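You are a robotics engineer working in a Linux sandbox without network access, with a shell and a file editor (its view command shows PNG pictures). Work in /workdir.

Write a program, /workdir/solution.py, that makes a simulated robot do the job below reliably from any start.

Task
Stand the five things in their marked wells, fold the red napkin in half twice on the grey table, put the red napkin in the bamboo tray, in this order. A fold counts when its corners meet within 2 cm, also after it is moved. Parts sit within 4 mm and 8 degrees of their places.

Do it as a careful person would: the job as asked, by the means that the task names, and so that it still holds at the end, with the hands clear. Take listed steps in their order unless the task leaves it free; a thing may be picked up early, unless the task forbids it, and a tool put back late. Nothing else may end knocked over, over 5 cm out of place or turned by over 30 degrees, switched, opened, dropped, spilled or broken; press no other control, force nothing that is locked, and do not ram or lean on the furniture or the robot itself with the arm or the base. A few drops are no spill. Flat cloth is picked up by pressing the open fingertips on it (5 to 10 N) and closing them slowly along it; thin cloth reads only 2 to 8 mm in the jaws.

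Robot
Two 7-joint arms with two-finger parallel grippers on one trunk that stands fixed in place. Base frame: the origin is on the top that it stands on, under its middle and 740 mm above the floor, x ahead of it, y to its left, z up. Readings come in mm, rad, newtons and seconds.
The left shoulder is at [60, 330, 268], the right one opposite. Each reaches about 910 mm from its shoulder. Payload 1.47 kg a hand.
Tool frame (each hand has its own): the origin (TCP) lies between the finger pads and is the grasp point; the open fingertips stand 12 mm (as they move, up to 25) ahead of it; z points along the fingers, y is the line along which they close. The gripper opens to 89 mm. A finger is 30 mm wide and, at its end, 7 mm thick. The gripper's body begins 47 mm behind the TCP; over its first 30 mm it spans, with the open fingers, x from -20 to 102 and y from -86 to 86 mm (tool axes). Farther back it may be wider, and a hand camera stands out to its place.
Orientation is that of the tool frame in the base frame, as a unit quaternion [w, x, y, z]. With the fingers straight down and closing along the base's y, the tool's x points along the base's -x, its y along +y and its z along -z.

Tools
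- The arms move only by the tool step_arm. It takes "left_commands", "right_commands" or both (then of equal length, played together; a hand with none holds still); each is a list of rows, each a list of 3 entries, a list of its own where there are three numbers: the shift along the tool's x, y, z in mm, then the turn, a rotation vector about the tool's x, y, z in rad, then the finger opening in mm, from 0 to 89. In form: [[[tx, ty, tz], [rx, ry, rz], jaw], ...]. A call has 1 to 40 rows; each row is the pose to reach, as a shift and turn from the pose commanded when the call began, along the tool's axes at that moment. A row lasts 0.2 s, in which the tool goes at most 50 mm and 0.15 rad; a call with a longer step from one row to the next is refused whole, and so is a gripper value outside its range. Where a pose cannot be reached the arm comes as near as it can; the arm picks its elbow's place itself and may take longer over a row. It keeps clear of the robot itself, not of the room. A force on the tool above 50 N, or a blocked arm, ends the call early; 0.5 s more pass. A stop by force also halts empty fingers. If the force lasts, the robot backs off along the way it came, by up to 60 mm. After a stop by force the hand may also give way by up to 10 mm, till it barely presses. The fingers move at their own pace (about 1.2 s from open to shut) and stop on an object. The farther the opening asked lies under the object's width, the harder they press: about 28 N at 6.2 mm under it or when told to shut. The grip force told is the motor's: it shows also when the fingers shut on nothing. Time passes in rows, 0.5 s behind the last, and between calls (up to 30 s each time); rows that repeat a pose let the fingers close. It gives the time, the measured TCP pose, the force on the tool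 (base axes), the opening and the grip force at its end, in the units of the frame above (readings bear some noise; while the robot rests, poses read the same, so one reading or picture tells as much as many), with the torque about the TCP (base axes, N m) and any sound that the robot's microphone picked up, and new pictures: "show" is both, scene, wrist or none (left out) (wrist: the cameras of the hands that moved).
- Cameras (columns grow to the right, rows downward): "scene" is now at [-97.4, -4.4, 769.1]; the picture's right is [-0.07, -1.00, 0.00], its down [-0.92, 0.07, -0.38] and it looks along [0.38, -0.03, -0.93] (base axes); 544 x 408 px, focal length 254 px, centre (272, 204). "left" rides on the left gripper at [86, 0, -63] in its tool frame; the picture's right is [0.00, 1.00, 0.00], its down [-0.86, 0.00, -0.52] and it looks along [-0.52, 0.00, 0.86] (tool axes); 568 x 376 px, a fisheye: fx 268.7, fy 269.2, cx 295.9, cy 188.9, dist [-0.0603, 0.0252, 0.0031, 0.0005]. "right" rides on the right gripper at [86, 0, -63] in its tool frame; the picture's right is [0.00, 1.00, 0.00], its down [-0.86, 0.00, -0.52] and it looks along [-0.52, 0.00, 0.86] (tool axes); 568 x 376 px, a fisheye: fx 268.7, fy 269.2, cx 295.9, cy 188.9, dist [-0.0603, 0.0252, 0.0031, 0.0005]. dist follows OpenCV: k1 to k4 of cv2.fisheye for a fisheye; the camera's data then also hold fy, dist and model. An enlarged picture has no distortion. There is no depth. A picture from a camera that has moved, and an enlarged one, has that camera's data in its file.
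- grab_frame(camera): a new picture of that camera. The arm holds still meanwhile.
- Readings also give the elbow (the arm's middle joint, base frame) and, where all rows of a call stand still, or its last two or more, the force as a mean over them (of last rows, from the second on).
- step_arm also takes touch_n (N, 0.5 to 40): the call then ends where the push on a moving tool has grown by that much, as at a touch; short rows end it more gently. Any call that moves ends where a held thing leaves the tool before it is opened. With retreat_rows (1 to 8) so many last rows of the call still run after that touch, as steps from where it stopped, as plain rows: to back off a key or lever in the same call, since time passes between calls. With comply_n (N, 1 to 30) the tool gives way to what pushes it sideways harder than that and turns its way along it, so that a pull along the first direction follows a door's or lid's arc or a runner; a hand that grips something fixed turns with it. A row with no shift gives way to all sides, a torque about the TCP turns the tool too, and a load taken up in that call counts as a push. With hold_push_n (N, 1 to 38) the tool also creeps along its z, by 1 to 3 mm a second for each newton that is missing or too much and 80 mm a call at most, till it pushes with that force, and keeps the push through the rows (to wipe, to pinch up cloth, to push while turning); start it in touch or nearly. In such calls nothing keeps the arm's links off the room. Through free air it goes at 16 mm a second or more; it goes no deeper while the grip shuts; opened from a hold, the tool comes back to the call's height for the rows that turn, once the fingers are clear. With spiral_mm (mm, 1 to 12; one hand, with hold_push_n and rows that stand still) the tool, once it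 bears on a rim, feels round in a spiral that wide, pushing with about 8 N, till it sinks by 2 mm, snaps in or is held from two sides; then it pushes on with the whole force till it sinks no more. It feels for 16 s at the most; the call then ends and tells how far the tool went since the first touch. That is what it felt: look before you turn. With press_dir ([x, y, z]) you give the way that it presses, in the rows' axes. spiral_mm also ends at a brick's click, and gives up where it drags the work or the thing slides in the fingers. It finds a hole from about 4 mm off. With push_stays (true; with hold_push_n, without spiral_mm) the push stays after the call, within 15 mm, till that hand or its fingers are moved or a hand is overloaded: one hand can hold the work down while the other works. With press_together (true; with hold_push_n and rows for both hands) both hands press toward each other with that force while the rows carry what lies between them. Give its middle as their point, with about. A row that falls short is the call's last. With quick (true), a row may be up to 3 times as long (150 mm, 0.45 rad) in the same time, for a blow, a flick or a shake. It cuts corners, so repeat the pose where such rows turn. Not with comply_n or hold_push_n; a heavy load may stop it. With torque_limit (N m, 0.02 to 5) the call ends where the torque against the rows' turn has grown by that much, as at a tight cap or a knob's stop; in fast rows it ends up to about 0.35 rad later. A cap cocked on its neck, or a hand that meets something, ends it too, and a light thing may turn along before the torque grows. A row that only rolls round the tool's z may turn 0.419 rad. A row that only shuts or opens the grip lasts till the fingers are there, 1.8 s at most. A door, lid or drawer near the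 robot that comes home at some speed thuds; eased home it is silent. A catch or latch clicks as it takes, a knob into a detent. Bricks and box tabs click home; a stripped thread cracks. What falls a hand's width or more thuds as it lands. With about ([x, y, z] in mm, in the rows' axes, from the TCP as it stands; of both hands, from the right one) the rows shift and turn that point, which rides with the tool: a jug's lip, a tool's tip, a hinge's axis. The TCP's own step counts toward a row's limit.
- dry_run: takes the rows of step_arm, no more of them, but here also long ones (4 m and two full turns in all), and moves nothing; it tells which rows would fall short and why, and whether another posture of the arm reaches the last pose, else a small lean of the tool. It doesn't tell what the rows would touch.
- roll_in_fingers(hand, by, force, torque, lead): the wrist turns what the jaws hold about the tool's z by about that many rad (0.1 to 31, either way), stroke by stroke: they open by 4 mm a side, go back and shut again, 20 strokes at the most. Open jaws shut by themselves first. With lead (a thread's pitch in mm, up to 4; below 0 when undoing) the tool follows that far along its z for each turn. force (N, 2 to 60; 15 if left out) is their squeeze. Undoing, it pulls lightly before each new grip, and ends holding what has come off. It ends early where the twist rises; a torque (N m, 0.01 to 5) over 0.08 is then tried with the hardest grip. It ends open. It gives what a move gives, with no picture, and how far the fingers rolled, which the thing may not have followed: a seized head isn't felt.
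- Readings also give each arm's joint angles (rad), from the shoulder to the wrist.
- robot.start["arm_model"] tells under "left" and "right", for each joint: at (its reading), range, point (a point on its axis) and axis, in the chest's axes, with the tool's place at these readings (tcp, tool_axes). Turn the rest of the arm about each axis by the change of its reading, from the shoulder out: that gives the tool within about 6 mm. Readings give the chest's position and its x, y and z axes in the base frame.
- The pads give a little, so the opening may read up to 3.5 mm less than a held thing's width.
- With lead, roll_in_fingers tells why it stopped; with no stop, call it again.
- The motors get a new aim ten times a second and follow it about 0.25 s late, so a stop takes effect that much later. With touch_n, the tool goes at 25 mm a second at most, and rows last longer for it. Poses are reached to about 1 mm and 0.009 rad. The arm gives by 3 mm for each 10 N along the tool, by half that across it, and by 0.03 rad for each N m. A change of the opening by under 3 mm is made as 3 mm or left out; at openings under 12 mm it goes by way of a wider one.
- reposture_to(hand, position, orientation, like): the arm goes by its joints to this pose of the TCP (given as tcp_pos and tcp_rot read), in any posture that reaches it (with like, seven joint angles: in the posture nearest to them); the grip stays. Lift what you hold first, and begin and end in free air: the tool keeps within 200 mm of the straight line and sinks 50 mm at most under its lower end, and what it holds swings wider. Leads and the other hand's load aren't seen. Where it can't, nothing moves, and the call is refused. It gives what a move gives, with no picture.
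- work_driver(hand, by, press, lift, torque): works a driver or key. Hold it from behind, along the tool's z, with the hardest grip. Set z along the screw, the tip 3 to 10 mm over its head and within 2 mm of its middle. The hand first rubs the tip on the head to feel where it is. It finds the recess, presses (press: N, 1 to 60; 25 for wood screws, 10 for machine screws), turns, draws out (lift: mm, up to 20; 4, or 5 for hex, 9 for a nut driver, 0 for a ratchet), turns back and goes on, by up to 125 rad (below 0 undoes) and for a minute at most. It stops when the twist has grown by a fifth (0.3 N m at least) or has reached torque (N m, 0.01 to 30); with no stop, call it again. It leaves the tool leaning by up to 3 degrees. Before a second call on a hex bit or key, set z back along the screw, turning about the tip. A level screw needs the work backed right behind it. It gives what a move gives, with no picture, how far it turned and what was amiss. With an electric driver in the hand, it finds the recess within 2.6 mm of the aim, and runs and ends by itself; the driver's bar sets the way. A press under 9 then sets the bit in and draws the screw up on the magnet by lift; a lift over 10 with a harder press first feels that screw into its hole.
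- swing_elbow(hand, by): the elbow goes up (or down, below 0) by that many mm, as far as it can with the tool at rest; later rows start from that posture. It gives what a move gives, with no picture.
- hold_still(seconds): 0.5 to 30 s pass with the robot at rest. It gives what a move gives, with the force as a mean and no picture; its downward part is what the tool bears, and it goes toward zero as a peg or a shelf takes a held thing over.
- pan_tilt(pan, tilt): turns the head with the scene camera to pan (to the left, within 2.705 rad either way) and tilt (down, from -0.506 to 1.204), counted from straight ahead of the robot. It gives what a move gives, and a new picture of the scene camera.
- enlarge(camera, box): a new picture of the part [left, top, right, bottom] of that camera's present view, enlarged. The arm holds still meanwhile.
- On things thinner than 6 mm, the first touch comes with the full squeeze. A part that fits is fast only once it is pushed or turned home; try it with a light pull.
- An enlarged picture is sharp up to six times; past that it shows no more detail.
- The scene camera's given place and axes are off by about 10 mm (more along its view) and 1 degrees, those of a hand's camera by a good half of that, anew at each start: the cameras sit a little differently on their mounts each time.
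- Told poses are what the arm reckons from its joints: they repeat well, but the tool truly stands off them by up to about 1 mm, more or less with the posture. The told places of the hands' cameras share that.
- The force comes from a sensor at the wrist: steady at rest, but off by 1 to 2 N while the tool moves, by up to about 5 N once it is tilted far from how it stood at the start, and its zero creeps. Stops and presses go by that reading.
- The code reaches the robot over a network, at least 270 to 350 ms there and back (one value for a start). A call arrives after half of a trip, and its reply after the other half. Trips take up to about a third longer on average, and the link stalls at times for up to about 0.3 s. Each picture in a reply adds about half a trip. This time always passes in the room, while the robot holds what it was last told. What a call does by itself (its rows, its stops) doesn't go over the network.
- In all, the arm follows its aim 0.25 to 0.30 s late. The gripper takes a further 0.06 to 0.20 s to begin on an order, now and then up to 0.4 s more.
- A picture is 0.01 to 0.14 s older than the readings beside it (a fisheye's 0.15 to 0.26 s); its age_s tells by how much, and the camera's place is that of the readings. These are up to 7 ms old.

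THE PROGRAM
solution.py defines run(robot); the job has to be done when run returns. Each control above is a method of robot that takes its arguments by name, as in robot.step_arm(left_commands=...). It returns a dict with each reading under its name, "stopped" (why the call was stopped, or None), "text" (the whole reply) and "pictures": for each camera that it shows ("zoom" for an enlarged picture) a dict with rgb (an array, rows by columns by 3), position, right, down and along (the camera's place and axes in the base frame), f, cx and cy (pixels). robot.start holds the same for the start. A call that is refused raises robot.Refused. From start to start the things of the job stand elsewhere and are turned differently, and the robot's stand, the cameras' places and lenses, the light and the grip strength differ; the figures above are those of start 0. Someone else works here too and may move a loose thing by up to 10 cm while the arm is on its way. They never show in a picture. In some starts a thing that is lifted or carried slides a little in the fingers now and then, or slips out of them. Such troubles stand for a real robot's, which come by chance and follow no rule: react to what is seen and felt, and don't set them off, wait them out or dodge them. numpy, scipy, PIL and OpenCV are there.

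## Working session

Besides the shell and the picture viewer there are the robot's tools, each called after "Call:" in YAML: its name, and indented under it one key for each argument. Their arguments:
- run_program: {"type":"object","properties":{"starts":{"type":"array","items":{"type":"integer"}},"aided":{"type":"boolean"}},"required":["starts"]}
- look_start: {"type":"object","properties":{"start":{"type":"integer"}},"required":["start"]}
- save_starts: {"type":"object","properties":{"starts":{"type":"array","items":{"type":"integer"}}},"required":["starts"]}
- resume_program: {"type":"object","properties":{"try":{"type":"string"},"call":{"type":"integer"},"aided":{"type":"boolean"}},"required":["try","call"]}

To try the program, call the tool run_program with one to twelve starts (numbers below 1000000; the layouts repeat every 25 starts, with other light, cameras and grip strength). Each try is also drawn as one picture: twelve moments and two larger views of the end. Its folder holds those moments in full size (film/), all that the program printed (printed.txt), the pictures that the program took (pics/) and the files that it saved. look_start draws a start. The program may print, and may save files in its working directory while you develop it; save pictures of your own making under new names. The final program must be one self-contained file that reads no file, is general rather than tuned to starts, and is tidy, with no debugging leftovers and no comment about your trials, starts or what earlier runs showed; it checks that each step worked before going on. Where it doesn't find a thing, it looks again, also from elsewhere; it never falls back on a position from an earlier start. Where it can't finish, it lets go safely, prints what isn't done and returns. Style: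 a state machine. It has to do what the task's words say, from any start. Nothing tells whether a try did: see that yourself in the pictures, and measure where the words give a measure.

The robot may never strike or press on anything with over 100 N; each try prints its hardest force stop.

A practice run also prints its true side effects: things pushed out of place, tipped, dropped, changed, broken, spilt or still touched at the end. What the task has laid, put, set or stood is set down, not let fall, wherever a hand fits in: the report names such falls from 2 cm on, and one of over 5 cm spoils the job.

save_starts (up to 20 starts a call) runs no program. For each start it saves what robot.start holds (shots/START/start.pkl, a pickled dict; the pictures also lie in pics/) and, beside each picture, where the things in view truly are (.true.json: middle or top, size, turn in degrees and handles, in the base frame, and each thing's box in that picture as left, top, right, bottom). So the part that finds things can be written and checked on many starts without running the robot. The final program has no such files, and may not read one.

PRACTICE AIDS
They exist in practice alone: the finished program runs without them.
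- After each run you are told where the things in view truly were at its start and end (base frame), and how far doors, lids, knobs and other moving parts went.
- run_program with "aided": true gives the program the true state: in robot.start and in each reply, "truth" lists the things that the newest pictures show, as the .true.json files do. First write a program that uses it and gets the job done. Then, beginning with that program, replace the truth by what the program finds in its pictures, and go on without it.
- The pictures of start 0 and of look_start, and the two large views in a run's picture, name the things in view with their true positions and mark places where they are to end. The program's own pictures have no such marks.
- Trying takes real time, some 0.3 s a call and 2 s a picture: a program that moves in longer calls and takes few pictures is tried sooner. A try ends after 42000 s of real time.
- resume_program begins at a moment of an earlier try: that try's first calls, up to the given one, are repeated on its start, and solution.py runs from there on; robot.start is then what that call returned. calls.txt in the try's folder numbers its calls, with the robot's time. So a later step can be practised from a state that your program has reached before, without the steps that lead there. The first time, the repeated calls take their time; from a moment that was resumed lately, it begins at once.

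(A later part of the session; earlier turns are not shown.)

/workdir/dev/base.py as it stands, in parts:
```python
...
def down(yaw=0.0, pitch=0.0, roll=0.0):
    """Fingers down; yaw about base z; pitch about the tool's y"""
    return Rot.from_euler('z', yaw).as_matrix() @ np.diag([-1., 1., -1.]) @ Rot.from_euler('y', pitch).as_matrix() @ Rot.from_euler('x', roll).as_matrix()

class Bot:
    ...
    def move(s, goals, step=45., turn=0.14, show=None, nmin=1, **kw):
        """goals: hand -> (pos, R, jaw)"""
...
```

Call:
run_program:
  starts: [0]
  aided: true

```text
start 0: the program ran to its end; ended at 10 s after 7 calls; force stops 0; side effects: none; picture: runs/004_start0/film.png
truly, at the start (base frame, mm): salt shaker middle [89.0, -233.0, 32.0], turned -155.0 degrees; pepper shaker middle [356.0, -372.0, 32.0], turned -31.0 degrees; oil cruet middle [430.0, -299.0, 38.0], turned -31.0 degrees; toothpick case middle [225.0, -190.0, 36.0], turned 85.0 degrees; water cup middle [337.0, -213.0, 36.0], turned -119.0 degrees; red napkin middle [321.0, -45.0, 18.0], its own corners [[302.0, -93.0, 1.0], [224.0, -34.0, 17.0], [289.0, 75.0, 1.0], [430.0, -140.0, 3.0]], 32% lying open; grey table top [153.0, -15.0, 0.0], turned -90.0 degrees; taste tray top [341.0, 270.0, 5.0], turned 90.0 degrees; hand grip middle [285.0, -560.0, 6.0], turned 90.0 degrees; bamboo tray middle [301.0, 270.0, 10.0], turned 90.0 degrees; seed catcher middle [285.0, -655.0, 10.0], turned 90.0 degrees; cap nut middle [195.0, -555.0, 9.0], turned -90.0 degrees
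truly, at the end (base frame, mm): salt shaker middle [89.0, -233.0, 32.0], turned -155.0 degrees; pepper shaker middle [356.0, -372.0, 32.0], turned -31.0 degrees; oil cruet middle [430.0, -299.0, 38.0], turned -31.0 degrees; toothpick case middle [225.0, -190.0, 36.0], turned 85.0 degrees; water cup middle [337.0, -213.0, 36.0], turned -119.0 degrees; red napkin middle [321.0, -45.0, 18.0], its own corners [[302.0, -93.0, 1.0], [224.0, -34.0, 17.0], [289.0, 75.0, 1.0], [430.0, -140.0, 3.0]], 32% lying open; grey table top [153.0, -15.0, 0.0], turned -90.0 degrees; taste tray top [341.0, 270.0, 5.0], turned 90.0 degrees; bamboo tray middle [301.0, 270.0, 10.0], turned 90.0 degrees; sea salt tin middle [301.0, 525.0, 9.0], turned 176.0 degrees; hand grip middle [285.0, -560.0, 6.0], turned 90.0 degrees; cap nut middle [195.0, -555.0, 9.0], turned -90.0 degrees; red mailer left inner wall middle [345.0, 624.0, 2.0], turned to 0.0 degrees (shut 90.0, open 0.0); red mailer left wall top middle [345.0, 657.0, 2.0], turned to 0.0 degrees (shut 90.0, open 0.0); seed catcher middle [285.0, -655.0, 10.0], turned 90.0 degrees
truly, parts that move: red mailer left inner wall turns from 90 (shut) to 0 (open) degrees: 0 at the start, 0 to 0 on the way, 0 at the end; red mailer left wall top turns from 90 (shut) to 0 (open) degrees: 0 at the start, 0 to 0 on the way, 0 at the end
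s an f, cx and cy of its own
{'position': array([238.7, 270.7, 268. ]), 'right': array([-5.0e-04,  1.0e+00, -1.4e-03]), 'down': array([1.0e+00, 5.0e-04, 7.5e-03]), 'along': array([ 0.0075, -0.0014, -1.    ]), 'f': 390.1, 'cx': 273.4, 'cy': 364.1, 'age_s': 0.221}
[{'name': 'salt shaker', 'centre': [89.0, -233.0, 32.0], 'size': [30.0, 30.0, 63.0], 'yaw': -155.0, 'tilt': 0, 'foot_top_z': [0.0, 63.0]}, {'name': 'pepper shaker', 'centre': [356.0, -372.0, 32.0], 'size': [30.0, 30.0, 63.0], 'yaw': -31.0, 'tilt': 0, 'foot_top_z': [0.0, 63.0]}, {'name': 'oil cruet', 'centre': [430.0, -299.0, 38.0], 'size': [34.0, 34.0, 76.0], 'yaw': -31.0, 'tilt': 0, 'foot_top_z': [0.0, 76.0]}, {'name': 'toothpick case', 'centre': [225.0, -190.0, 36.0], 'size': [24.0, 24.0, 72.0], 'yaw': 85.0, 'tilt': 0, 'foot_top_z': [0.0, 72.0]}, {'name': 'water cup', 'centre': [337.0, -213.0, 36.0], 'size': [58.0, 57.0, 72.0], 'yaw': -119.0, 'tilt': 0, 'foot_top_z': [0.0, 72.0]}, {'name': 'red napkin', 'centre': [321.0, -45.0, 18.0], 'corners': [[440.0, 3.0, 11.0], [289.0, 75.0, 1.0], [240.0, -80.0, 1.0], [430.0, -140.0, 3.0]], 'top_z': 53.0, 'own_corners': [[302.0, -93.0, 1.0], [224.0, -34.0, 17.0], [289.0, 75.0, 1.0], [430.0, -140.0, 3.0]], 'lies_open': 0.32}, {'name': 'grey table', 'top': [153.0, -15.0, 0.0], 'size': [900.0, 684.0], 'yaw': -90.0}, {'name': 'taste tray', 'top': [341.0, 270.0, 5.0], 'size': [246.0, 208.0], 'yaw': 90.0}, {'name': 'bamboo tray', 'centre': [301.0, 270.0, 10.0], 'size': [258.0, 300.0, 20.0], 'yaw': 90.0, 'tilt': 0, 'foot_top_z': [0.0, 20.0]}, {'name': 'sea salt tin', 'centre': [301.0, 525.0, 9.0], 'size': [84.0, 52.0, 18.0], 'yaw': 176.0, 'tilt': 0, 'foot_top_z': [0.0, 18.0]}, {'name': 'hand grip', 'centre': [285.0, -560.0, 6.0], 'size': [57.0, 57.0, 12.0], 'yaw': 90.0, 'tilt': 0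, 'foot_top_z': [0.0, 12.0]}, {'name': 'cap nut', 'centre': [195.0, -555.0, 9.0], 'size': [22.0, 22.0, 18.0], 'yaw': -90.0, 'tilt': 0, 'foot_top_z': [0.0, 19.0]}, {'name': 'red mailer left inner wall', 'centre': [345.0, 624.0, 2.0], 'handles': [[345.0, 602.0, 2.0]], 'moves': 'turns', 'axis': [-1.0, 0.0, 0.0], 'pivot': [345.0, 654.0, 2.0], 'now': 0.0, 'shut_open': [90.0, 0.0]}, {'name': 'red mailer left wall top', 'centre': [345.0, 657.0, 2.0], 'moves': 'turns', 'axis': [-1.0, 0.0, 0.0], 'pivot': [345.0, 661.0, 2.0], 'now': 0.0, 'shut_open': [90.0, 0.0]}, {'name': 'seed catcher', 'centre': [285.0, -655.0, 10.0], 'size': [54.0, 54.0, 20.0], 'yaw': 90.0, 'tilt': 0, 'foot_top_z': [0.0, 20.0]}]
```

```bash
cd /workdir/runs/004_start0; ls . pics film; head -c 3500 printed.txt; cat calls.txt | cut -c1-200; python3 - <<'E'
import cv2,glob,numpy as np
fs=sorted(glob.glob('pics/*.png'))
for f in fs: print(f, cv2.imread(f).shape)
E
```

```text
.:
calls.txt
film
film.png
pics
printed.txt
solution.py

film:
00_0s.png
01_0s.png
02_4s.png
03_4s.png
04_4s.png
05_6s.png
06_6s.png
07_9s.png
08_9s.png
09_9s.png
10_10s.png
11_10s.png

pics:
000_left.json
000_left.png
000_right.json
000_right.png
000_scene.json
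000_scene.png
001_zoom.json
001_zoom.png
002_zoom.json
002_zoom.png
003_zoom.json
003_zoom.png
004_left.json
004_left.png
004_right.json
004_right.png
004_scene.json
004_scene.png
005_left.json
005_left.png
005_right.json
005_right.png
005_scene.json
005_scene.png
006_left.json
006_left.png
006_right.json
006_right.png
006_scene.json
006_scene.png
007_zoom.json
007_zoom.png
3.71 times; it has an f, cx and cy of its own
dict_keys(['stopped', 'text', '3.71 times; it has an f, cx and cy of its own', 'truth', 'pictures']) dict_keys(['zoom']) {'position': array([-97.4,  -4.5, 769.1]), 'right': array([-0.0714, -0.9975,  0.    ]), 'down': array([-0.924 ,  0.0661, -0.3768]), 'along': array([ 0.3758, -0.0269, -0.9263]), 'f': 940.4, 'cx': 631.8, 'cy': 311.6, 'age_s': 0.034}
clock: 3.7
left_tcp_pos: [329.8, 270.5, 169.5]
left_tcp_rot: [0.0, -0.001, 1.0, -0.002]
left_force: [0.0, -0.6, -0.2]
left_ft_torque: [0.09, 0.0, -0.01]
left_finger_gap: 88.8
left_grip_force: 0.0
left_joint angles: [0.25, -0.63, -0.035, 2.772, -0.021, 1.0, -2.906]
left_elbow: [-65.9, 364.0, 535.9]
right_tcp_pos: [399.7, -300.0, 230.4]
right_tcp_rot: [0.001, 0.001, 1.0, 0.0]
right_force: [0.0, 0.0, 0.2]
right_ft_torque: [0.02, 0.02, 0.0]
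right_finger_gap: 88.8
right_grip_force: 0.0
right_joint angles: [-0.773, -0.614, 0.737, 2.438, 0.426, 1.215, 2.852]
right_elbow: [-13.2, -209.0, 529.9]
left joints allow a turn about the tool's z of: [1.222, -5.76]
right joints allow a turn about the tool's z of: [0.873, -6.283]
chest position: [-0.1, 0.1, 268.2]
chest axes: [[1.0, 0.0, 0.0], [0.0, 1.0, 0.0], [0.0, 0.0, 1.0]]
head pan, tilt: [-0.072, 1.185]
STOP stopped in row 4 (left hand): the arm was blocked (upper arm on something outside); the commanded pose is now the measured one
clock: 6.0
left_tcp_pos: [268.9, 271.1, 166.5]
left_tcp_rot: [-0.004, -0.005, 1.0, 0.001]
left_force: [0.4, -0.1, -0.4]
left_ft_torque: [0.02, 0.05, 0.0]
left_finger_gap: 88.8
left_grip_force: 0.1
left_joint angles: [0.291, -0.913, -0.017, 2.92, -0.014, 1.143, -2.847]
left_elbow: [-131.0, 387.9, 489.0]
left hand out of reach, approached as far as the arm can: row 4 (row 4: the arm would meet the robot's body; short by 16.0 mm and 0.0 rad)
right_tcp_pos: [401.0, -299.9, 229.8]
right_tcp_rot: [0.115, 0.001, 0.993, 0.0]
right_force: [0.2, 0.0, -0.1]
right_ft_torque: [0.01, 0.03, 0.01]
right_finger_gap: 88.8
right_grip_force: 0.1
right_joint angles: [-0.66, -0.798, 0.663, 2.627, 0.572, 1.018, 2.775]
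right_elbow: [-62.9, -194.0, 502.1]
left joints allow a turn about the tool's z of: [1.396, -5.411]
right joints allow a turn about the tool's z of: [0.698, -6.283]
the left upper arm leant on something, up to 98 N
chest position: [-0.1, 0.1, 268.2]
chest axes: [[1.0, 0.0002, -0.0001], [-0.0002, 1.0, -0.0001], [0.0001, 0.0001, 1.0]]
head pan, tilt: [-0.072, 1.185]
hardest press of base, trunk or arm so far: 94 N
stops so far: 1
stopped in row 4 (left hand): the arm was blocked (upper arm on something outside); the commanded pose is now the measured one
clock: 8.7
left_tcp_pos: [280.1, 270.2, 169.8]
left_tcp_rot: [-0.266, 0.0, 0.964, -0.001]
left_force: [-0.4, 0.1, 0.0]
left_ft_torque: [-0.02, -0.06, 0.01]
left_finger_gap: 88.8
left_grip_force: 0.0
left_joint angles: [0.319, -0.295, -0.141, 2.508, 0.061, 1.457, -2.969]
left_elbow: [29.0, 348.2, 562.8]
right_tcp_pos: [400.4, -300.0, 230.5]
right_tcp_rot: [-0.27, -0.001, 0.963, -0.001]
right_force: [0.2, 0.1, 0.0]
right_ft_torque: [0.01, 0.04, 0.0]
right_finger_gap: 88.8
right_grip_force: 0.0
right_joint angles: [-1.71, -0.213, 1.691, 1.981, 0.169, 1.688, 3.035]
right_elbow: [120.9, -269.8, 553.1]
left joints allow a turn about the tool's z of: [0.175, -6.283]
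right joints allow a turn about the tool's z of: [1.222, -6.109]
the left upper arm leant on something, up to 18 N
chest position: [-0.1, -0.0, 268.2]
chest axes: [[1.0, -0.0001, 0.0], 1 0.2 s enlarge
2 0.7 s enlarge
3 1.2 s enlarge
4 3.7 s step_arm
5 6.0 s step_arm
6 8.7 s step_arm
7 9.6 s enlarge
pics/000_left.png (376, 568, 3)
pics/000_right.png (376, 568, 3)
pics/000_scene.png (408, 544, 3)
pics/001_zoom.png (408, 544, 3)
pics/002_zoom.png (408, 544, 3)
pics/003_zoom.png (408, 544, 3)
pics/004_left.png (376, 568, 3)
pics/004_right.png (376, 568, 3)
pics/004_scene.png (408, 544, 3)
pics/005_left.png (376, 568, 3)
pics/005_right.png (376, 568, 3)
pics/005_scene.png (408, 544, 3)
pics/006_left.png (376, 568, 3)
pics/006_right.png (376, 568, 3)
pics/006_scene.png (408, 544, 3)
pics/007_zoom.png (568, 568, 3)
```

View /workdir/runs/004_start0/film.png

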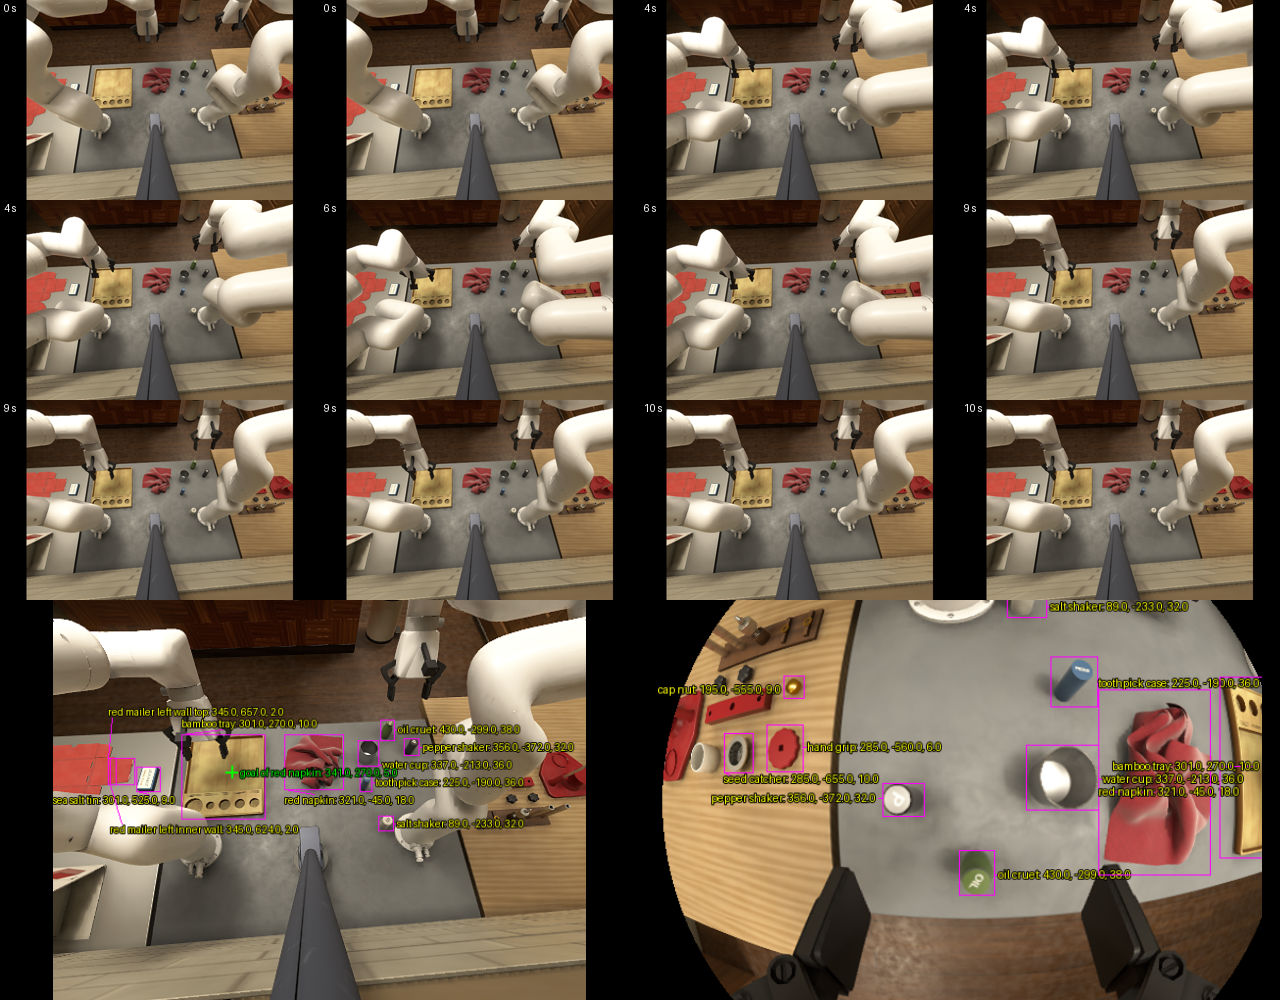

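```bash
cd /workdir/runs/004_start0/pics; python3 - <<'E'
import cv2,numpy as np
def L(f):
    im=cv2.imread(f); o=np.zeros((568,568,3),np.uint8); o[:im.shape[0],:im.shape[1]]=im; return o
g=np.vstack([np.hstack([L('001_zoom.png'),L('002_zoom.png'),L('003_zoom.png')])[:410],np.hstack([L('004_left.png'),L('006_left.png'),L('007_zoom.png')])])
cv2.imwrite('/workdir/pics/a.png',g)
E
```

```text
(no output)
```

View /workdir/pics/a.png

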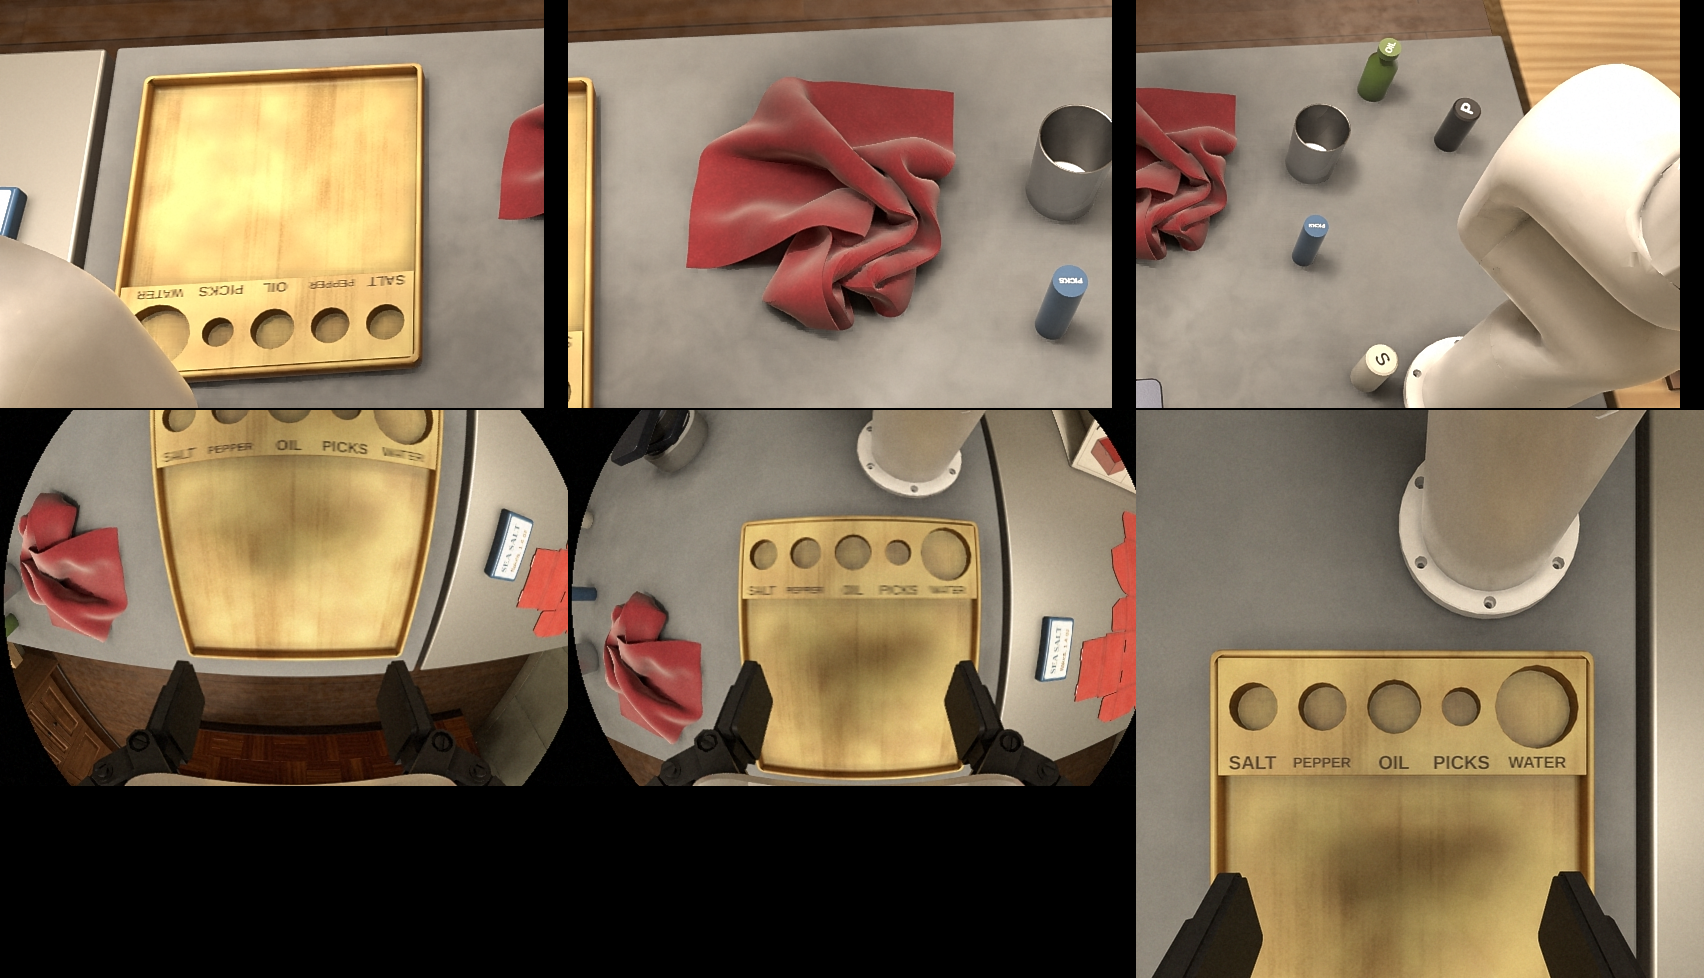

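```bash
cd /workdir; cat > dev/kin.py <<'E'
class Kin:
    def __init__(s, model, chest):
        s.q0 = np.array(model['at']); s.lim = np.array(model['range'])
        s.pt = np.array(model['point']) + chest; s.ax = np.array(model['axis']); s.ax /= np.linalg.norm(s.ax, axis=1)[:, None]
        s.tcp = np.array(model['tcp']) + chest; s.R = np.array(model['tool_axes']).T
    def fk(s, q):
        R = np.eye(3); t = np.zeros(3); pts = []; axs = []
        for i in range(7):
            p = R @ s.pt[i] + t; a = R @ s.ax[i]
            pts.append(p); axs.append(a)
            Q = cv2.Rodrigues(a * (q[i] - s.q0[i]))[0]
            R = Q @ R; t = Q @ (t - p) + p
        return R @ s.tcp + t, R @ s.R, np.array(pts), np.array(axs)
    def ik(s, p, R, q, iters=60):
        q = np.array(q, float)
        for _ in range(iters):
            p1, R1, pts, axs = s.fk(q)
            e = np.r_[(p - p1) / 300, cv2.Rodrigues(R @ R1.T)[0].ravel()]
            if np.abs(e).max() < 5e-4: return q, True
            J = np.vstack([np.cross(axs, p1 - pts).T / 300, axs.T])
            dq = J.T @ np.linalg.solve(J @ J.T + 1e-4 * np.eye(6), e)
            q = np.clip(q + dq * min(1, 0.3 / np.abs(dq).max()), s.lim[:, 0], s.lim[:, 1])
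        return q, False
E
cat > dev/t1.py <<'E'
exec(open('dev/base.py').read()); exec(open('dev/kin.py').read())
np.set_printoptions(precision=3, suppress=True, linewidth=150)
d=pickle.load(open('shots/0/start.pkl','rb'))
K={h:Kin(d['arm_model'][h], np.array([0,0,268.2])) for h in ('left','right')}
for h in K:
    p,R,pts,ax=K[h].fk(np.zeros(7)); print(p,R,pts,ax,sep='\n')
def follow(h,q,p1,R1,n=20):
    k=K[h]; p0,R0,_,_=k.fk(q); v=Rot.from_matrix(R0.T@R1).as_rotvec()
    for i in range(1,n+1):
        q,ok=k.ik(p0+(np.array(p1)-p0)*i/n,R0@Rot.from_rotvec(v*i/n).as_matrix(),q)
    print(q,ok,k.fk(q)[2][3]); return q
q=follow('left',K['left'].q0,[330,270,170],down()); print('true [0.25, -0.63, -0.035, 2.772, -0.021, 1.0, -2.906]')
q=follow('left',q,[269,270,167],down()); q=follow('left',q,[280,270,170],down(0,.54)); print('true [0.319, -0.295, -0.141, 2.508, 0.061, 1.457, -2.969]')
q=follow('right',K['right'].q0,[400,-300,230],down()); print('true [-0.773, -0.614, 0.737, 2.438, 0.426, 1.215, 2.852]')
q=follow('right',q,[400,-300,230],down(0,-.23)); print('[-0.66, -0.798, 0.663, 2.627, 0.572, 1.018, 2.775]'); q=follow('right',q,[400,-300,230],down(0,.54)); print('true [-1.71, -0.213, 1.691, 1.981, 0.169, 1.688, 3.035]')
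for s in range(25):
    d=pickle.load(open(f'shots/{s}/start.pkl','rb'))
    print(s, d['left_tcp_pos'], d['left_joint angles'], d['right_tcp_pos'], d['right_joint angles'], d['pictures']['scene']['position'], d['pictures']['scene']['f'], d['pictures']['right']['f'])
E
python3 dev/t1.py
```

```text
[ -40.892  330.013 1150.636]
[[-1. -0. -0.]
 [ 0. -1.  0.]
 [-0.  0.  1.]]
[[  60.     330.     268.2  ]
 [  60.     330.     268.2  ]
 [  60.057  330.018  561.207]
 [ 112.487  330.02   561.258]
 [  35.013  330.021  903.854]
 [  35.013  330.021  903.854]
 [ -40.924  330.01  1000.836]]
[[ 0.  0. -1.]
 [ 0.  1.  0.]
 [-0.  0. -1.]
 [ 0.  1.  0.]
 [-0.  0. -1.]
 [-0.  1. -0.]
 [ 0. -0. -1.]]
[ -40.871 -330.063 1150.499]
[[-1.  0. -0.]
 [-0. -1. -0.]
 [-0. -0.  1.]]
[[  60.    -330.     268.2  ]
 [  60.    -330.     268.2  ]
 [  60.046 -330.004  561.255]
 [ 112.569 -329.983  561.259]
 [  35.14  -330.027  903.711]
 [  35.14  -330.027  903.711]
 [ -40.897 -330.021 1000.699]]
[[ 0.  0.  1.]
 [ 0.  1.  0.]
 [ 0. -0.  1.]
 [ 0.  1.  0.]
 [ 0. -0.  1.]
 [-0.  1.  0.]
 [-0. -0.  1.]]
[ 0.24  -0.628 -0.021  2.768 -0.015  1.002 -2.91 ] True [-65.76  361.983 536.154]
true [0.25, -0.63, -0.035, 2.772, -0.021, 1.0, -2.906]
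[ 0.267 -0.923  0.013  2.926  0.011  1.139 -2.872] True [-135.097  382.688  486.829]
[ 0.269 -0.293 -0.092  2.506  0.071  1.459 -2.98 ] True [ 28.051 343.825 563.879]
true [0.319, -0.295, -0.141, 2.508, 0.061, 1.457, -2.969]
[-0.783 -0.617  0.744  2.438  0.431  1.216  2.844] True [ -12.64  -207.396  529.616]
true [-0.773, -0.614, 0.737, 2.438, 0.426, 1.215, 2.852]
[-0.667 -0.806  0.668  2.628  0.581  1.024  2.764] True [ -63.612 -191.327  500.872]
[-0.66, -0.798, 0.663, 2.627, 0.572, 1.018, 2.775]
[-1.694 -0.187  1.684  1.989  0.156  1.677  3.054] True [ 119.185 -276.587  555.06 ]
true [-1.71, -0.213, 1.691, 1.981, 0.169, 1.688, 3.035]
0 [462.7, 9.3, 244.2] [0.429, 0.145, 0.26, 1.824, -0.04, 1.18, -2.438] [488.4, -422.4, 274.9] [-1.026, -0.185, 0.757, 2.047, 0.133, 1.232, 2.82] [-97.4  -4.4 769.1] 253.5 268.7
1 [389.8, 39.5, 290.0] [0.567, -0.133, 0.147, 2.007, 0.021, 1.267, -2.435] [446.3, -451.5, 303.7] [-1.208, -0.368, 0.768, 2.079, 0.26, 1.34, 2.606] [-102.8   -4.1  765.5] 221.8 268.7
2 [463.1, -5.7, 336.3] [0.442, 0.168, 0.284, 1.536, -0.047, 1.445, -2.414] [450.5, -461.1, 287.3] [-1.199, -0.326, 0.766, 2.101, 0.234, 1.286, 2.616] [-91.6   5.  773.6] 205.1 268.7
3 [445.5, 125.2, 242.1] [0.703, -0.12, -0.206, 2.129, -0.028, 1.129, -2.632] [422.1, -326.9, 251.9] [-1.031, -0.627, 0.855, 2.321, 0.478, 1.295, 2.721] [-98.6   5.2 768.2] 255.9 268.7
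4 [462.8, 13.3, 319.1] [0.422, 0.117, 0.262, 1.642, -0.031, 1.384, -2.452] [381.7, -503.9, 289.7] [-1.042, -0.431, 0.456, 2.236, 0.194, 1.306, 2.468] [-97.   -1.5 769.3] 252.8 268.7
5 [458.4, 67.2, 240.7] [0.496, 0.017, 0.087, 1.986, -0.002, 1.14, -2.555] [399.7, -349.2, 296.4] [-0.935, -0.642, 0.667, 2.276, 0.389, 1.41, 2.704] [-93.3   7.4 772.4] 231.3 268.7
6 [389.0, 41.6, 286.3] [0.703, -0.136, 0.014, 2.021, 0.002, 1.258, -2.426] [242.5, -687.0, 265.8] [-1.511, -0.274, 0.374, 2.196, 0.106, 1.203, 1.951] [-97.9  -7.2 768.8] 230.6 268.7
7 [553.7, 26.2, 286.1] [0.171, 0.396, 0.494, 1.403, -0.187, 1.388, -2.475] [355.1, -296.5, 336.2] [1.234, -0.918, -0.674, 2.239, -0.522, 1.682, -2.423] [-103.4   -4.2  765.1] 237.2 268.7
8 [462.7, 5.5, 243.3] [0.391, 0.155, 0.309, 1.817, -0.051, 1.178, -2.426] [345.1, -308.0, 346.1] [1.162, -0.923, -0.628, 2.234, -0.492, 1.709, -2.466] [-90.7  -3.9 774.2] 211.4 268.7
9 [462.2, -20.8, 334.3] [0.548, 0.199, 0.194, 1.496, -0.038, 1.45, -2.398] [453.1, -427.5, 298.1] [-1.166, -0.37, 0.789, 2.089, 0.269, 1.332, 2.662] [-97.   -3.7 769.3] 229.2 268.7
10 [462.4, 23.1, 296.5] [0.41, 0.094, 0.255, 1.735, -0.024, 1.316, -2.471] [444.1, -462.3, 294.3] [-1.114, -0.328, 0.681, 2.103, 0.211, 1.3, 2.623] [-103.2    0.8  765.1] 246.8 268.7
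11 [536.4, -13.4, 274.5] [0.353, 0.41, 0.356, 1.395, -0.143, 1.361, -2.429] [444.9, -423.8, 251.5] [-1.164, -0.4, 0.817, 2.236, 0.309, 1.203, 2.639] [-101.1  -10.6  767. ] 253.8 268.7
12 [462.5, -12.0, 327.5] [0.492, 0.178, 0.239, 1.543, -0.04, 1.428, -2.412] [399.9, -367.7, 314.1] [-0.991, -0.63, 0.654, 2.222, 0.37, 1.454, 2.66] [-95.6  -3.7 770.3] 252.5 268.7
13 [389.9, 31.3, 323.9] [0.648, -0.117, 0.082, 1.894, 0.01, 1.365, -2.416] [478.1, -435.6, 241.1] [-1.243, -0.232, 0.929, 2.145, 0.202, 1.145, 2.73] [-96.4   0.5 769.7] 227.6 268.7
14 [384.5, -74.6, 328.5] [0.796, 0.138, 0.108, 1.587, -0.016, 1.417, -2.236] [377.1, -518.3, 303.7] [-0.998, -0.41, 0.384, 2.192, 0.155, 1.333, 2.463] [-96.3 -11.3 770.4] 233.2 268.7
15 [462.6, -8.5, 239.7] [0.482, 0.183, 0.236, 1.787, -0.045, 1.175, -2.41] [365.9, -526.1, 318.7] [-1.04, -0.429, 0.38, 2.164, 0.159, 1.382, 2.421] [-100.3  -10.7  767.6] 259.3 268.7
16 [389.5, 40.9, 314.8] [0.707, -0.14, 0.012, 1.944, 0.002, 1.337, -2.423] [429.0, -497.4, 260.2] [-1.262, -0.33, 0.747, 2.189, 0.239, 1.21, 2.513] [-97.5  -5.  769. ] 205.3 268.7
17 [389.9, 36.3, 293.7] [0.567, -0.127, 0.15, 1.99, 0.021, 1.278, -2.431] [447.1, -401.1, 316.8] [-1.066, -0.412, 0.728, 2.075, 0.274, 1.389, 2.71] [-99.5  -3.1 767.5] 249.3 268.7
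18 [462.1, 34.1, 216.3] [0.34, 0.113, 0.307, 1.946, -0.038, 1.087, -2.477] [450.7, -372.5, 271.8] [-1.018, -0.415, 0.782, 2.194, 0.302, 1.267, 2.768] [-94.5  -4.5 771.2] 215.8 268.7
19 [462.8, -5.5, 243.1] [0.476, 0.176, 0.236, 1.785, -0.045, 1.185, -2.416] [492.1, -433.5, 254.2] [-0.986, -0.133, 0.717, 2.073, 0.094, 1.171, 2.829] [-99.6  -2.1 767.4] 247.3 268.7
20 [389.3, 42.2, 293.3] [0.705, -0.14, 0.012, 2.005, 0.002, 1.276, -2.424] [227.6, -693.9, 289.0] [-1.763, -0.314, 0.546, 2.136, 0.168, 1.279, 1.855] [-92.9  -1.8 772.4] 253.1 268.7
21 [460.0, 54.2, 255.4] [0.506, 0.038, 0.099, 1.916, -0.003, 1.189, -2.534] [353.3, -298.2, 346.0] [1.002, -0.796, -0.562, 2.231, -0.393, 1.62, -2.576] [-103.4   -4.2  765.1] 210.8 268.7
22 [459.5, 55.6, 256.5] [0.454, 0.031, 0.15, 1.922, -0.005, 1.187, -2.536] [238.1, -688.3, 291.3] [-1.096, -0.264, -0.01, 2.131, -0.003, 1.274, 2.037] [-98.9  -0.5 768. ] 270.9 268.7
23 [446.0, 125.0, 248.1] [0.703, -0.124, -0.206, 2.115, -0.028, 1.147, -2.63] [419.2, -330.5, 251.1] [-1.025, -0.63, 0.841, 2.332, 0.473, 1.293, 2.714] [-100.2    3.1  767.1] 247.4 268.7
24 [462.7, -20.4, 335.2] [0.454, 0.202, 0.302, 1.496, -0.059, 1.452, -2.382] [467.3, -405.6, 269.3] [-1.112, -0.321, 0.826, 2.135, 0.246, 1.239, 2.749] [-103.2    0.2  765.1] 205.1 268.7
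```

```bash
cd /workdir; cat >> dev/base.py <<'E'
def nap(r):
    for t in r.get('truth', []):
        if t['name'] == 'red napkin': return t
def brief(r, tag=''):
    print(tag, 't', r['clock'], *[f"| {h[0]} {r[h+'_tcp_pos']} F{r[h+'_force']} gap {r[h+'_finger_gap']} gf {r[h+'_grip_force']}" for h in ('left','right')], r['stopped'])
    keys = ('clock','left_','right_','chest','head','left joints','right joints')
    for l in r['text'].split('\n'):
        if not l.startswith(keys): print('    >', l)
def rowsj(js): return [[[0,0,0],[0,0,0],float(j)] for j in js]
E
cat > dev/e2.py <<'E'
def run(robot):
    b = Bot(robot)
    n = nap(robot.start); c = np.array(n['own_corners'])
    print(robot.dry_run(right_commands=[[[0,0,100],[0,0,0],50],[[0,600,100],[0,0,2],50]])['text'])
    pl = c[2] + np.array([18,-22,0]); pr = c[3] + np.array([-20,20,0])
    Rl = down(-0.7); Rr = down(0.8)
    b.move({'left':([pl[0],pl[1],150], Rl, 40), 'right':([pr[0],pr[1],150], Rr, 40)})
    r = b.move({'left':([pl[0],pl[1],60], Rl, 40), 'right':([pr[0],pr[1],60], Rr, 40)}, show='both'); brief(r)
    r = b.move({'left':([pl[0],pl[1],32], Rl, 40), 'right':([pr[0],pr[1],32], Rr, 40)}); brief(r)
    for h,p,R in (('left',pl,Rl),('right',pr,Rr)):
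        r = b.move({h:([p[0],p[1],10], R, 40)}, step=3, touch_n=4); brief(r,'touch')
        r = b.last = robot.step_arm(**{h+'_commands':rowsj([40]*3+list(np.linspace(40,0,15))+[0]*3)}, hold_push_n=7, show='wrist'); brief(r,'pinch'); b.jaw[h]=0
    r = b.move({'left':([pl[0],pl[1],70], Rl, 0), 'right':([pr[0],pr[1],70], Rr, 0)}, step=10, show='both'); brief(r); print(nap(r))
    r = b.move({'left':([300,120,200], down(0), 0), 'right':([300,-120,200], down(0), 0)}, step=20, show='both'); brief(r); print(nap(r))
    r = b.move({'left':([350,130,380], down(0), 0), 'right':([350,-130,380], down(0), 0)}, step=20, show='both'); brief(r); print(nap(r))
    robot.enlarge(camera='scene', box=[170,0,370,200])
E
cat dev/base.py dev/e2.py > solution.py
```

```text
(no output)
```

Call:
run_program:
  starts: [0]
  aided: true

```text
start 0: the program ran to its end; ended at 31 s after 12 calls; force stops 0; side effects: taste napkin is still touched; picture: runs/005_start0/film.png
truly, at the start (base frame, mm): salt shaker middle [89.0, -233.0, 32.0], turned -155.0 degrees; pepper shaker middle [356.0, -372.0, 32.0], turned -31.0 degrees; oil cruet middle [430.0, -299.0, 38.0], turned -31.0 degrees; toothpick case middle [225.0, -190.0, 36.0], turned 85.0 degrees; water cup middle [337.0, -213.0, 36.0], turned -119.0 degrees; red napkin middle [321.0, -45.0, 18.0], its own corners [[302.0, -93.0, 1.0], [224.0, -34.0, 17.0], [289.0, 75.0, 1.0], [430.0, -140.0, 3.0]], 32% lying open; grey table top [153.0, -15.0, 0.0], turned -90.0 degrees; taste tray top [341.0, 270.0, 5.0], turned 90.0 degrees; hand grip middle [285.0, -560.0, 6.0], turned 90.0 degrees; bamboo tray middle [301.0, 270.0, 10.0], turned 90.0 degrees; seed catcher middle [285.0, -655.0, 10.0], turned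 90.0 degrees; cap nut middle [195.0, -555.0, 9.0], turned -90.0 degrees
truly, at the end (base frame, mm): salt shaker middle [89.0, -233.0, 32.0], turned -155.0 degrees; pepper shaker middle [356.0, -372.0, 32.0], turned -31.0 degrees; oil cruet middle [430.0, -299.0, 38.0], turned -31.0 degrees; toothpick case middle [225.0, -190.0, 36.0], turned 85.0 degrees; water cup middle [337.0, -213.0, 36.0], turned -119.0 degrees; red napkin middle [349.0, 4.0, 246.0], its own corners [[330.0, -145.0, 78.0], [294.0, 141.0, 118.0], [328.0, 126.0, 370.0], [348.0, -140.0, 352.0]], 15% lying open; grey table top [153.0, -15.0, 0.0], turned -90.0 degrees; taste tray top [341.0, 270.0, 5.0], turned 90.0 degrees; bamboo tray middle [301.0, 270.0, 10.0], turned 90.0 degrees
force on the tool changed by as much as was asked; the commanded pose now lies on the row's line, as far along as the tool got
    > stopped in row 5 (left hand): the force on the tool changed by as much as was asked; the commanded pose now lies on the row's line, as far along as the tool got
pinch t 13.5 | l [308.7, 51.9, 25.9] F[0.5, 0.5, 7.3] gap 2.0 gf 15.9 | r [410.1, -120.6, 32.0] F[0.0, 0.0, 0.2] gap 40.0 gf 0.0 None
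STOP stopped in row 4 (right hand): the force on the tool changed by as much as was asked; the commanded pose now lies on the row's line, as far along as the tool got
touch t 15.4 | l [308.8, 51.8, 26.3] F[-0.1, -0.5, 1.3] gap 2.0 gf 16.0 | r [409.8, -119.8, 25.7] F[0.1, 0.1, 0.6] gap 40.0 gf 0.2 stopped in row 4 (right hand): the force on the tool changed by as much as was asked; the commanded pose now lies on the row's line, as far along as the tool got
    > stopped in row 4 (right hand): the force on the tool changed by as much as was asked; the commanded pose now lies on the row's line, as far along as the tool got
pinch t 20.7 | l [308.8, 51.8, 26.2] F[-0.2, -0.6, 1.2] gap 2.0 gf 16.3 | r [411.8, -119.8, 26.2] F[0.8, -0.1, 5.7] gap 2.0 gf 18.7 None
 t 22.9 | l [306.9, 53.2, 69.7] F[0.3, -0.5, -0.7] gap 2.0 gf 15.6 | r [408.1, -120.3, 66.6] F[0.2, 0.1, -0.1] gap 2.0 gf 19.7 None
{'name': 'red napkin', 'centre': [321.0, -49.0, 24.0], 'corners': [[448.0, -20.0, 13.0], [290.0, 68.0, 59.0], [224.0, -35.0, 17.0], [379.0, -146.0, 37.0]], 'top_z': 59.0, 'own_corners': [[301.0, -93.0, 1.0], [224.0, -35.0, 17.0], [290.0, 68.0, 59.0], [415.0, -129.0, 39.0]], 'lies_open': 0.29}
 t 26.1 | l [299.3, 121.1, 200.1] F[0.0, -1.0, -0.7] gap 2.0 gf 16.5 | r [300.0, -119.1, 199.8] F[-0.3, 0.7, 0.0] gap 2.0 gf 19.2 None
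{'name': 'red napkin', 'centre': [287.0, -6.0, 88.0], 'corners': [[339.0, -115.0, 188.0], [331.0, 120.0, 186.0], [277.0, 121.0, 190.0], [268.0, -123.0, 148.0]], 'top_z': 190.0, 'own_corners': [[292.0, -87.0, 1.0], [216.0, -23.0, 30.0], [277.0, 121.0, 190.0], [298.0, -131.0, 172.0]], 'lies_open': 0.23}
 t 29.5 | l [351.2, 127.1, 379.4] F[-0.1, -8.2, -0.3] gap 2.4 gf 28.5 | r [349.4, -127.5, 380.5] F[-0.1, 7.5, -0.4] gap 2.8 gf 21.2 None
{'name': 'red napkin', 'centre': [349.0, 5.0, 245.0], 'corners': [[377.0, -128.0, 358.0], [382.0, 126.0, 364.0], [303.0, 155.0, 118.0], [317.0, -137.0, 296.0]], 'top_z': 371.0, 'own_corners': [[334.0, -145.0, 78.0], [303.0, 155.0, 118.0], [328.0, 126.0, 369.0], [348.0, -140.0, 352.0]], 'lies_open': 0.15}
```

```bash
cd /workdir; cat $(ls -d runs/* | tail -1)/printed.txt
```

```text
right hand would fall short: row 2 (row 2: joint 7 at its end (1 is at the shoulder); short by 411.0 mm and 1.379 rad; no clear posture reaches the last pose from here; it does with the tool turned by [-0.227, -0.471, 0.0] rad about the base axes)
 t 4.9 | l [306.5, 52.5, 59.4] F[-0.1, -0.7, -0.5] gap 40.0 gf 0.1 | r [410.1, -119.2, 60.1] F[-0.2, 0.1, -0.2] gap 40.0 gf 0.0 None
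 t 6.5 | l [307.2, 52.5, 32.2] F[0.1, -0.4, -0.3] gap 40.0 gf 0.1 | r [410.1, -120.1, 31.8] F[0.2, 0.2, 0.0] gap 40.0 gf 0.1 None
STOP stopped in row 5 (left hand): the force on the tool changed by as much as was asked; the commanded pose now lies on the row's line, as far along as the tool got
touch t 8.3 | l [307.8, 52.8, 25.7] F[0.1, -0.2, 0.9] gap 40.0 gf 0.0 | r [410.1, -120.6, 31.9] F[0.0, 0.1, 0.0] gap 40.0 gf 0.0 stopped in row 5 (left hand): the force on the tool changed by as much as was asked; the commanded pose now lies on the row's line, as far along as the tool got
    > stopped in row 5 (left hand): the force on the tool changed by as much as was asked; the commanded pose now lies on the row's line, as far along as the tool got
pinch t 13.5 | l [308.7, 51.9, 25.9] F[0.5, 0.5, 7.3] gap 2.0 gf 15.9 | r [410.1, -120.6, 32.0] F[0.0, 0.0, 0.2] gap 40.0 gf 0.0 None
STOP stopped in row 4 (right hand): the force on the tool changed by as much as was asked; the commanded pose now lies on the row's line, as far along as the tool got
touch t 15.4 | l [308.8, 51.8, 26.3] F[-0.1, -0.5, 1.3] gap 2.0 gf 16.0 | r [409.8, -119.8, 25.7] F[0.1, 0.1, 0.6] gap 40.0 gf 0.2 stopped in row 4 (right hand): the force on the tool changed by as much as was asked; the commanded pose now lies on the row's line, as far along as the tool got
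    > stopped in row 4 (right hand): the force on the tool changed by as much as was asked; the commanded pose now lies on the row's line, as far along as the tool got
pinch t 20.7 | l [308.8, 51.8, 26.2] F[-0.2, -0.6, 1.2] gap 2.0 gf 16.3 | r [411.8, -119.8, 26.2] F[0.8, -0.1, 5.7] gap 2.0 gf 18.7 None
 t 22.9 | l [306.9, 53.2, 69.7] F[0.3, -0.5, -0.7] gap 2.0 gf 15.6 | r [408.1, -120.3, 66.6] F[0.2, 0.1, -0.1] gap 2.0 gf 19.7 None
{'name': 'red napkin', 'centre': [321.0, -49.0, 24.0], 'corners': [[448.0, -20.0, 13.0], [290.0, 68.0, 59.0], [224.0, -35.0, 17.0], [379.0, -146.0, 37.0]], 'top_z': 59.0, 'own_corners': [[301.0, -93.0, 1.0], [224.0, -35.0, 17.0], [290.0, 68.0, 59.0], [415.0, -129.0, 39.0]], 'lies_open': 0.29}
 t 26.1 | l [299.3, 121.1, 200.1] F[0.0, -1.0, -0.7] gap 2.0 gf 16.5 | r [300.0, -119.1, 199.8] F[-0.3, 0.7, 0.0] gap 2.0 gf 19.2 None
{'name': 'red napkin', 'centre': [287.0, -6.0, 88.0], 'corners': [[339.0, -115.0, 188.0], [331.0, 120.0, 186.0], [277.0, 121.0, 190.0], [268.0, -123.0, 148.0]], 'top_z': 190.0, 'own_corners': [[292.0, -87.0, 1.0], [216.0, -23.0, 30.0], [277.0, 121.0, 190.0], [298.0, -131.0, 172.0]], 'lies_open': 0.23}
 t 29.5 | l [351.2, 127.1, 379.4] F[-0.1, -8.2, -0.3] gap 2.4 gf 28.5 | r [349.4, -127.5, 380.5] F[-0.1, 7.5, -0.4] gap 2.8 gf 21.2 None
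{'name': 'red napkin', 'centre': [349.0, 5.0, 245.0], 'corners': [[377.0, -128.0, 358.0], [382.0, 126.0, 364.0], [303.0, 155.0, 118.0], [317.0, -137.0, 296.0]], 'top_z': 371.0, 'own_corners': [[334.0, -145.0, 78.0], [303.0, 155.0, 118.0], [328.0, 126.0, 369.0], [348.0, -140.0, 352.0]], 'lies_open': 0.15}
```

```bash
cd /workdir; cat > dev/mont.py <<'E'
import sys,cv2,numpy as np,glob,os
# usage: mont.py rundir cols name...
d=sys.argv[1]; cols=int(sys.argv[2]); names=sys.argv[3:]
fs=[]
for n in names: fs+=sorted(glob.glob(f'{d}/{n}.png') or glob.glob(f'{d}/pics/{n}.png'))
W=min(568,1800//cols); H=int(W*0.75)
t=[]
for f in fs:
    im=cv2.imread(f); k=min(W/im.shape[1],H/im.shape[0]); im=cv2.resize(im,None,fx=k,fy=k,interpolation=cv2.INTER_AREA)
    o=np.zeros((H,W,3),np.uint8); o[:im.shape[0],:im.shape[1]]=im[:H,:W]; cv2.putText(o,os.path.basename(f)[:-4],(3,14),0,0.5,(0,255,0),1); t.append(o)
while len(t)%cols: t.append(np.zeros((H,W,3),np.uint8))
cv2.imwrite('/workdir/pics/m.png',np.vstack([np.hstack(t[i:i+cols]) for i in range(0,len(t),cols)]))
E
ls -la --time-style=full-iso runs/005_start0/ runs/005_start0/pics/*.png; cat runs/005_start0/calls.txt; python3 dev/mont.py runs/005_start0 4 '0*_left' '0*_right' '01*_scene' '*zoom'
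```

```text
-rw-r--r-- 1 agent agent 323055 1970-01-01 00:00:00.000000000 +0000 runs/005_start0/pics/000_left.png
-rw-r--r-- 1 agent agent 244501 1970-01-01 00:00:00.000000000 +0000 runs/005_start0/pics/000_right.png
-rw-r--r-- 1 agent agent 318674 1970-01-01 00:00:00.000000000 +0000 runs/005_start0/pics/000_scene.png
-rw-r--r-- 1 agent agent 319552 1970-01-01 00:00:00.000000000 +0000 runs/005_start0/pics/003_left.png
-rw-r--r-- 1 agent agent 253127 1970-01-01 00:00:00.000000000 +0000 runs/005_start0/pics/003_right.png
-rw-r--r-- 1 agent agent 319229 1970-01-01 00:00:00.000000000 +0000 runs/005_start0/pics/003_scene.png
-rw-r--r-- 1 agent agent 308266 1970-01-01 00:00:00.000000000 +0000 runs/005_start0/pics/006_left.png
-rw-r--r-- 1 agent agent 237554 1970-01-01 00:00:00.000000000 +0000 runs/005_start0/pics/009_right.png
-rw-r--r-- 1 agent agent 319862 1970-01-01 00:00:00.000000000 +0000 runs/005_start0/pics/011_left.png
-rw-r--r-- 1 agent agent 253835 1970-01-01 00:00:00.000000000 +0000 runs/005_start0/pics/011_right.png
-rw-r--r-- 1 agent agent 317428 1970-01-01 00:00:00.000000000 +0000 runs/005_start0/pics/011_scene.png
-rw-r--r-- 1 agent agent 326977 1970-01-01 00:00:00.000000000 +0000 runs/005_start0/pics/012_left.png
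-rw-r--r-- 1 agent agent 260692 1970-01-01 00:00:00.000000000 +0000 runs/005_start0/pics/012_right.png
-rw-r--r-- 1 agent agent 316795 1970-01-01 00:00:00.000000000 +0000 runs/005_start0/pics/012_scene.png
-rw-r--r-- 1 agent agent 326992 1970-01-01 00:00:00.000000000 +0000 runs/005_start0/pics/013_left.png
-rw-r--r-- 1 agent agent 271300 1970-01-01 00:00:00.000000000 +0000 runs/005_start0/pics/013_right.png
-rw-r--r-- 1 agent agent 311649 1970-01-01 00:00:00.000000000 +0000 runs/005_start0/pics/013_scene.png
-rw-r--r-- 1 agent agent 275604 1970-01-01 00:00:00.000000000 +0000 runs/005_start0/pics/014_zoom.png

runs/005_start0/:
total 1200
drwxr-xr-x 4 agent agent    4096 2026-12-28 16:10:44.391459195 +0000 .
drwxr-xr-x 5 agent agent    4096 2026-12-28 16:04:31.195475954 +0000 ..
-rw-r--r-- 1 agent agent     212 1970-01-01 00:00:00.000000000 +0000 calls.txt
drwxr-xr-x 2 agent agent    4096 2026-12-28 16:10:44.383459195 +0000 film
-rw-r--r-- 1 agent agent 1196774 1970-01-01 00:00:00.000000000 +0000 film.png
drwxr-xr-x 2 agent agent    4096 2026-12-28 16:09:51.228185278 +0000 pics
-rw-r--r-- 1 agent agent    3340 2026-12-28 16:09:37.843462183 +0000 printed.txt
-rw-r--r-- 1 agent agent    3849 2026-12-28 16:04:31.203096560 +0000 solution.py
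1 0.2 s dry_run
2 3.4 s step_arm
3 4.9 s step_arm
4 6.5 s step_arm
5 8.3 s step_arm
6 13.5 s step_arm
7 15.4 s step_arm
8 20.7 s step_arm
9 22.9 s step_arm
10 26.1 s step_arm
11 29.5 s step_arm
12 30.3 s enlarge
```

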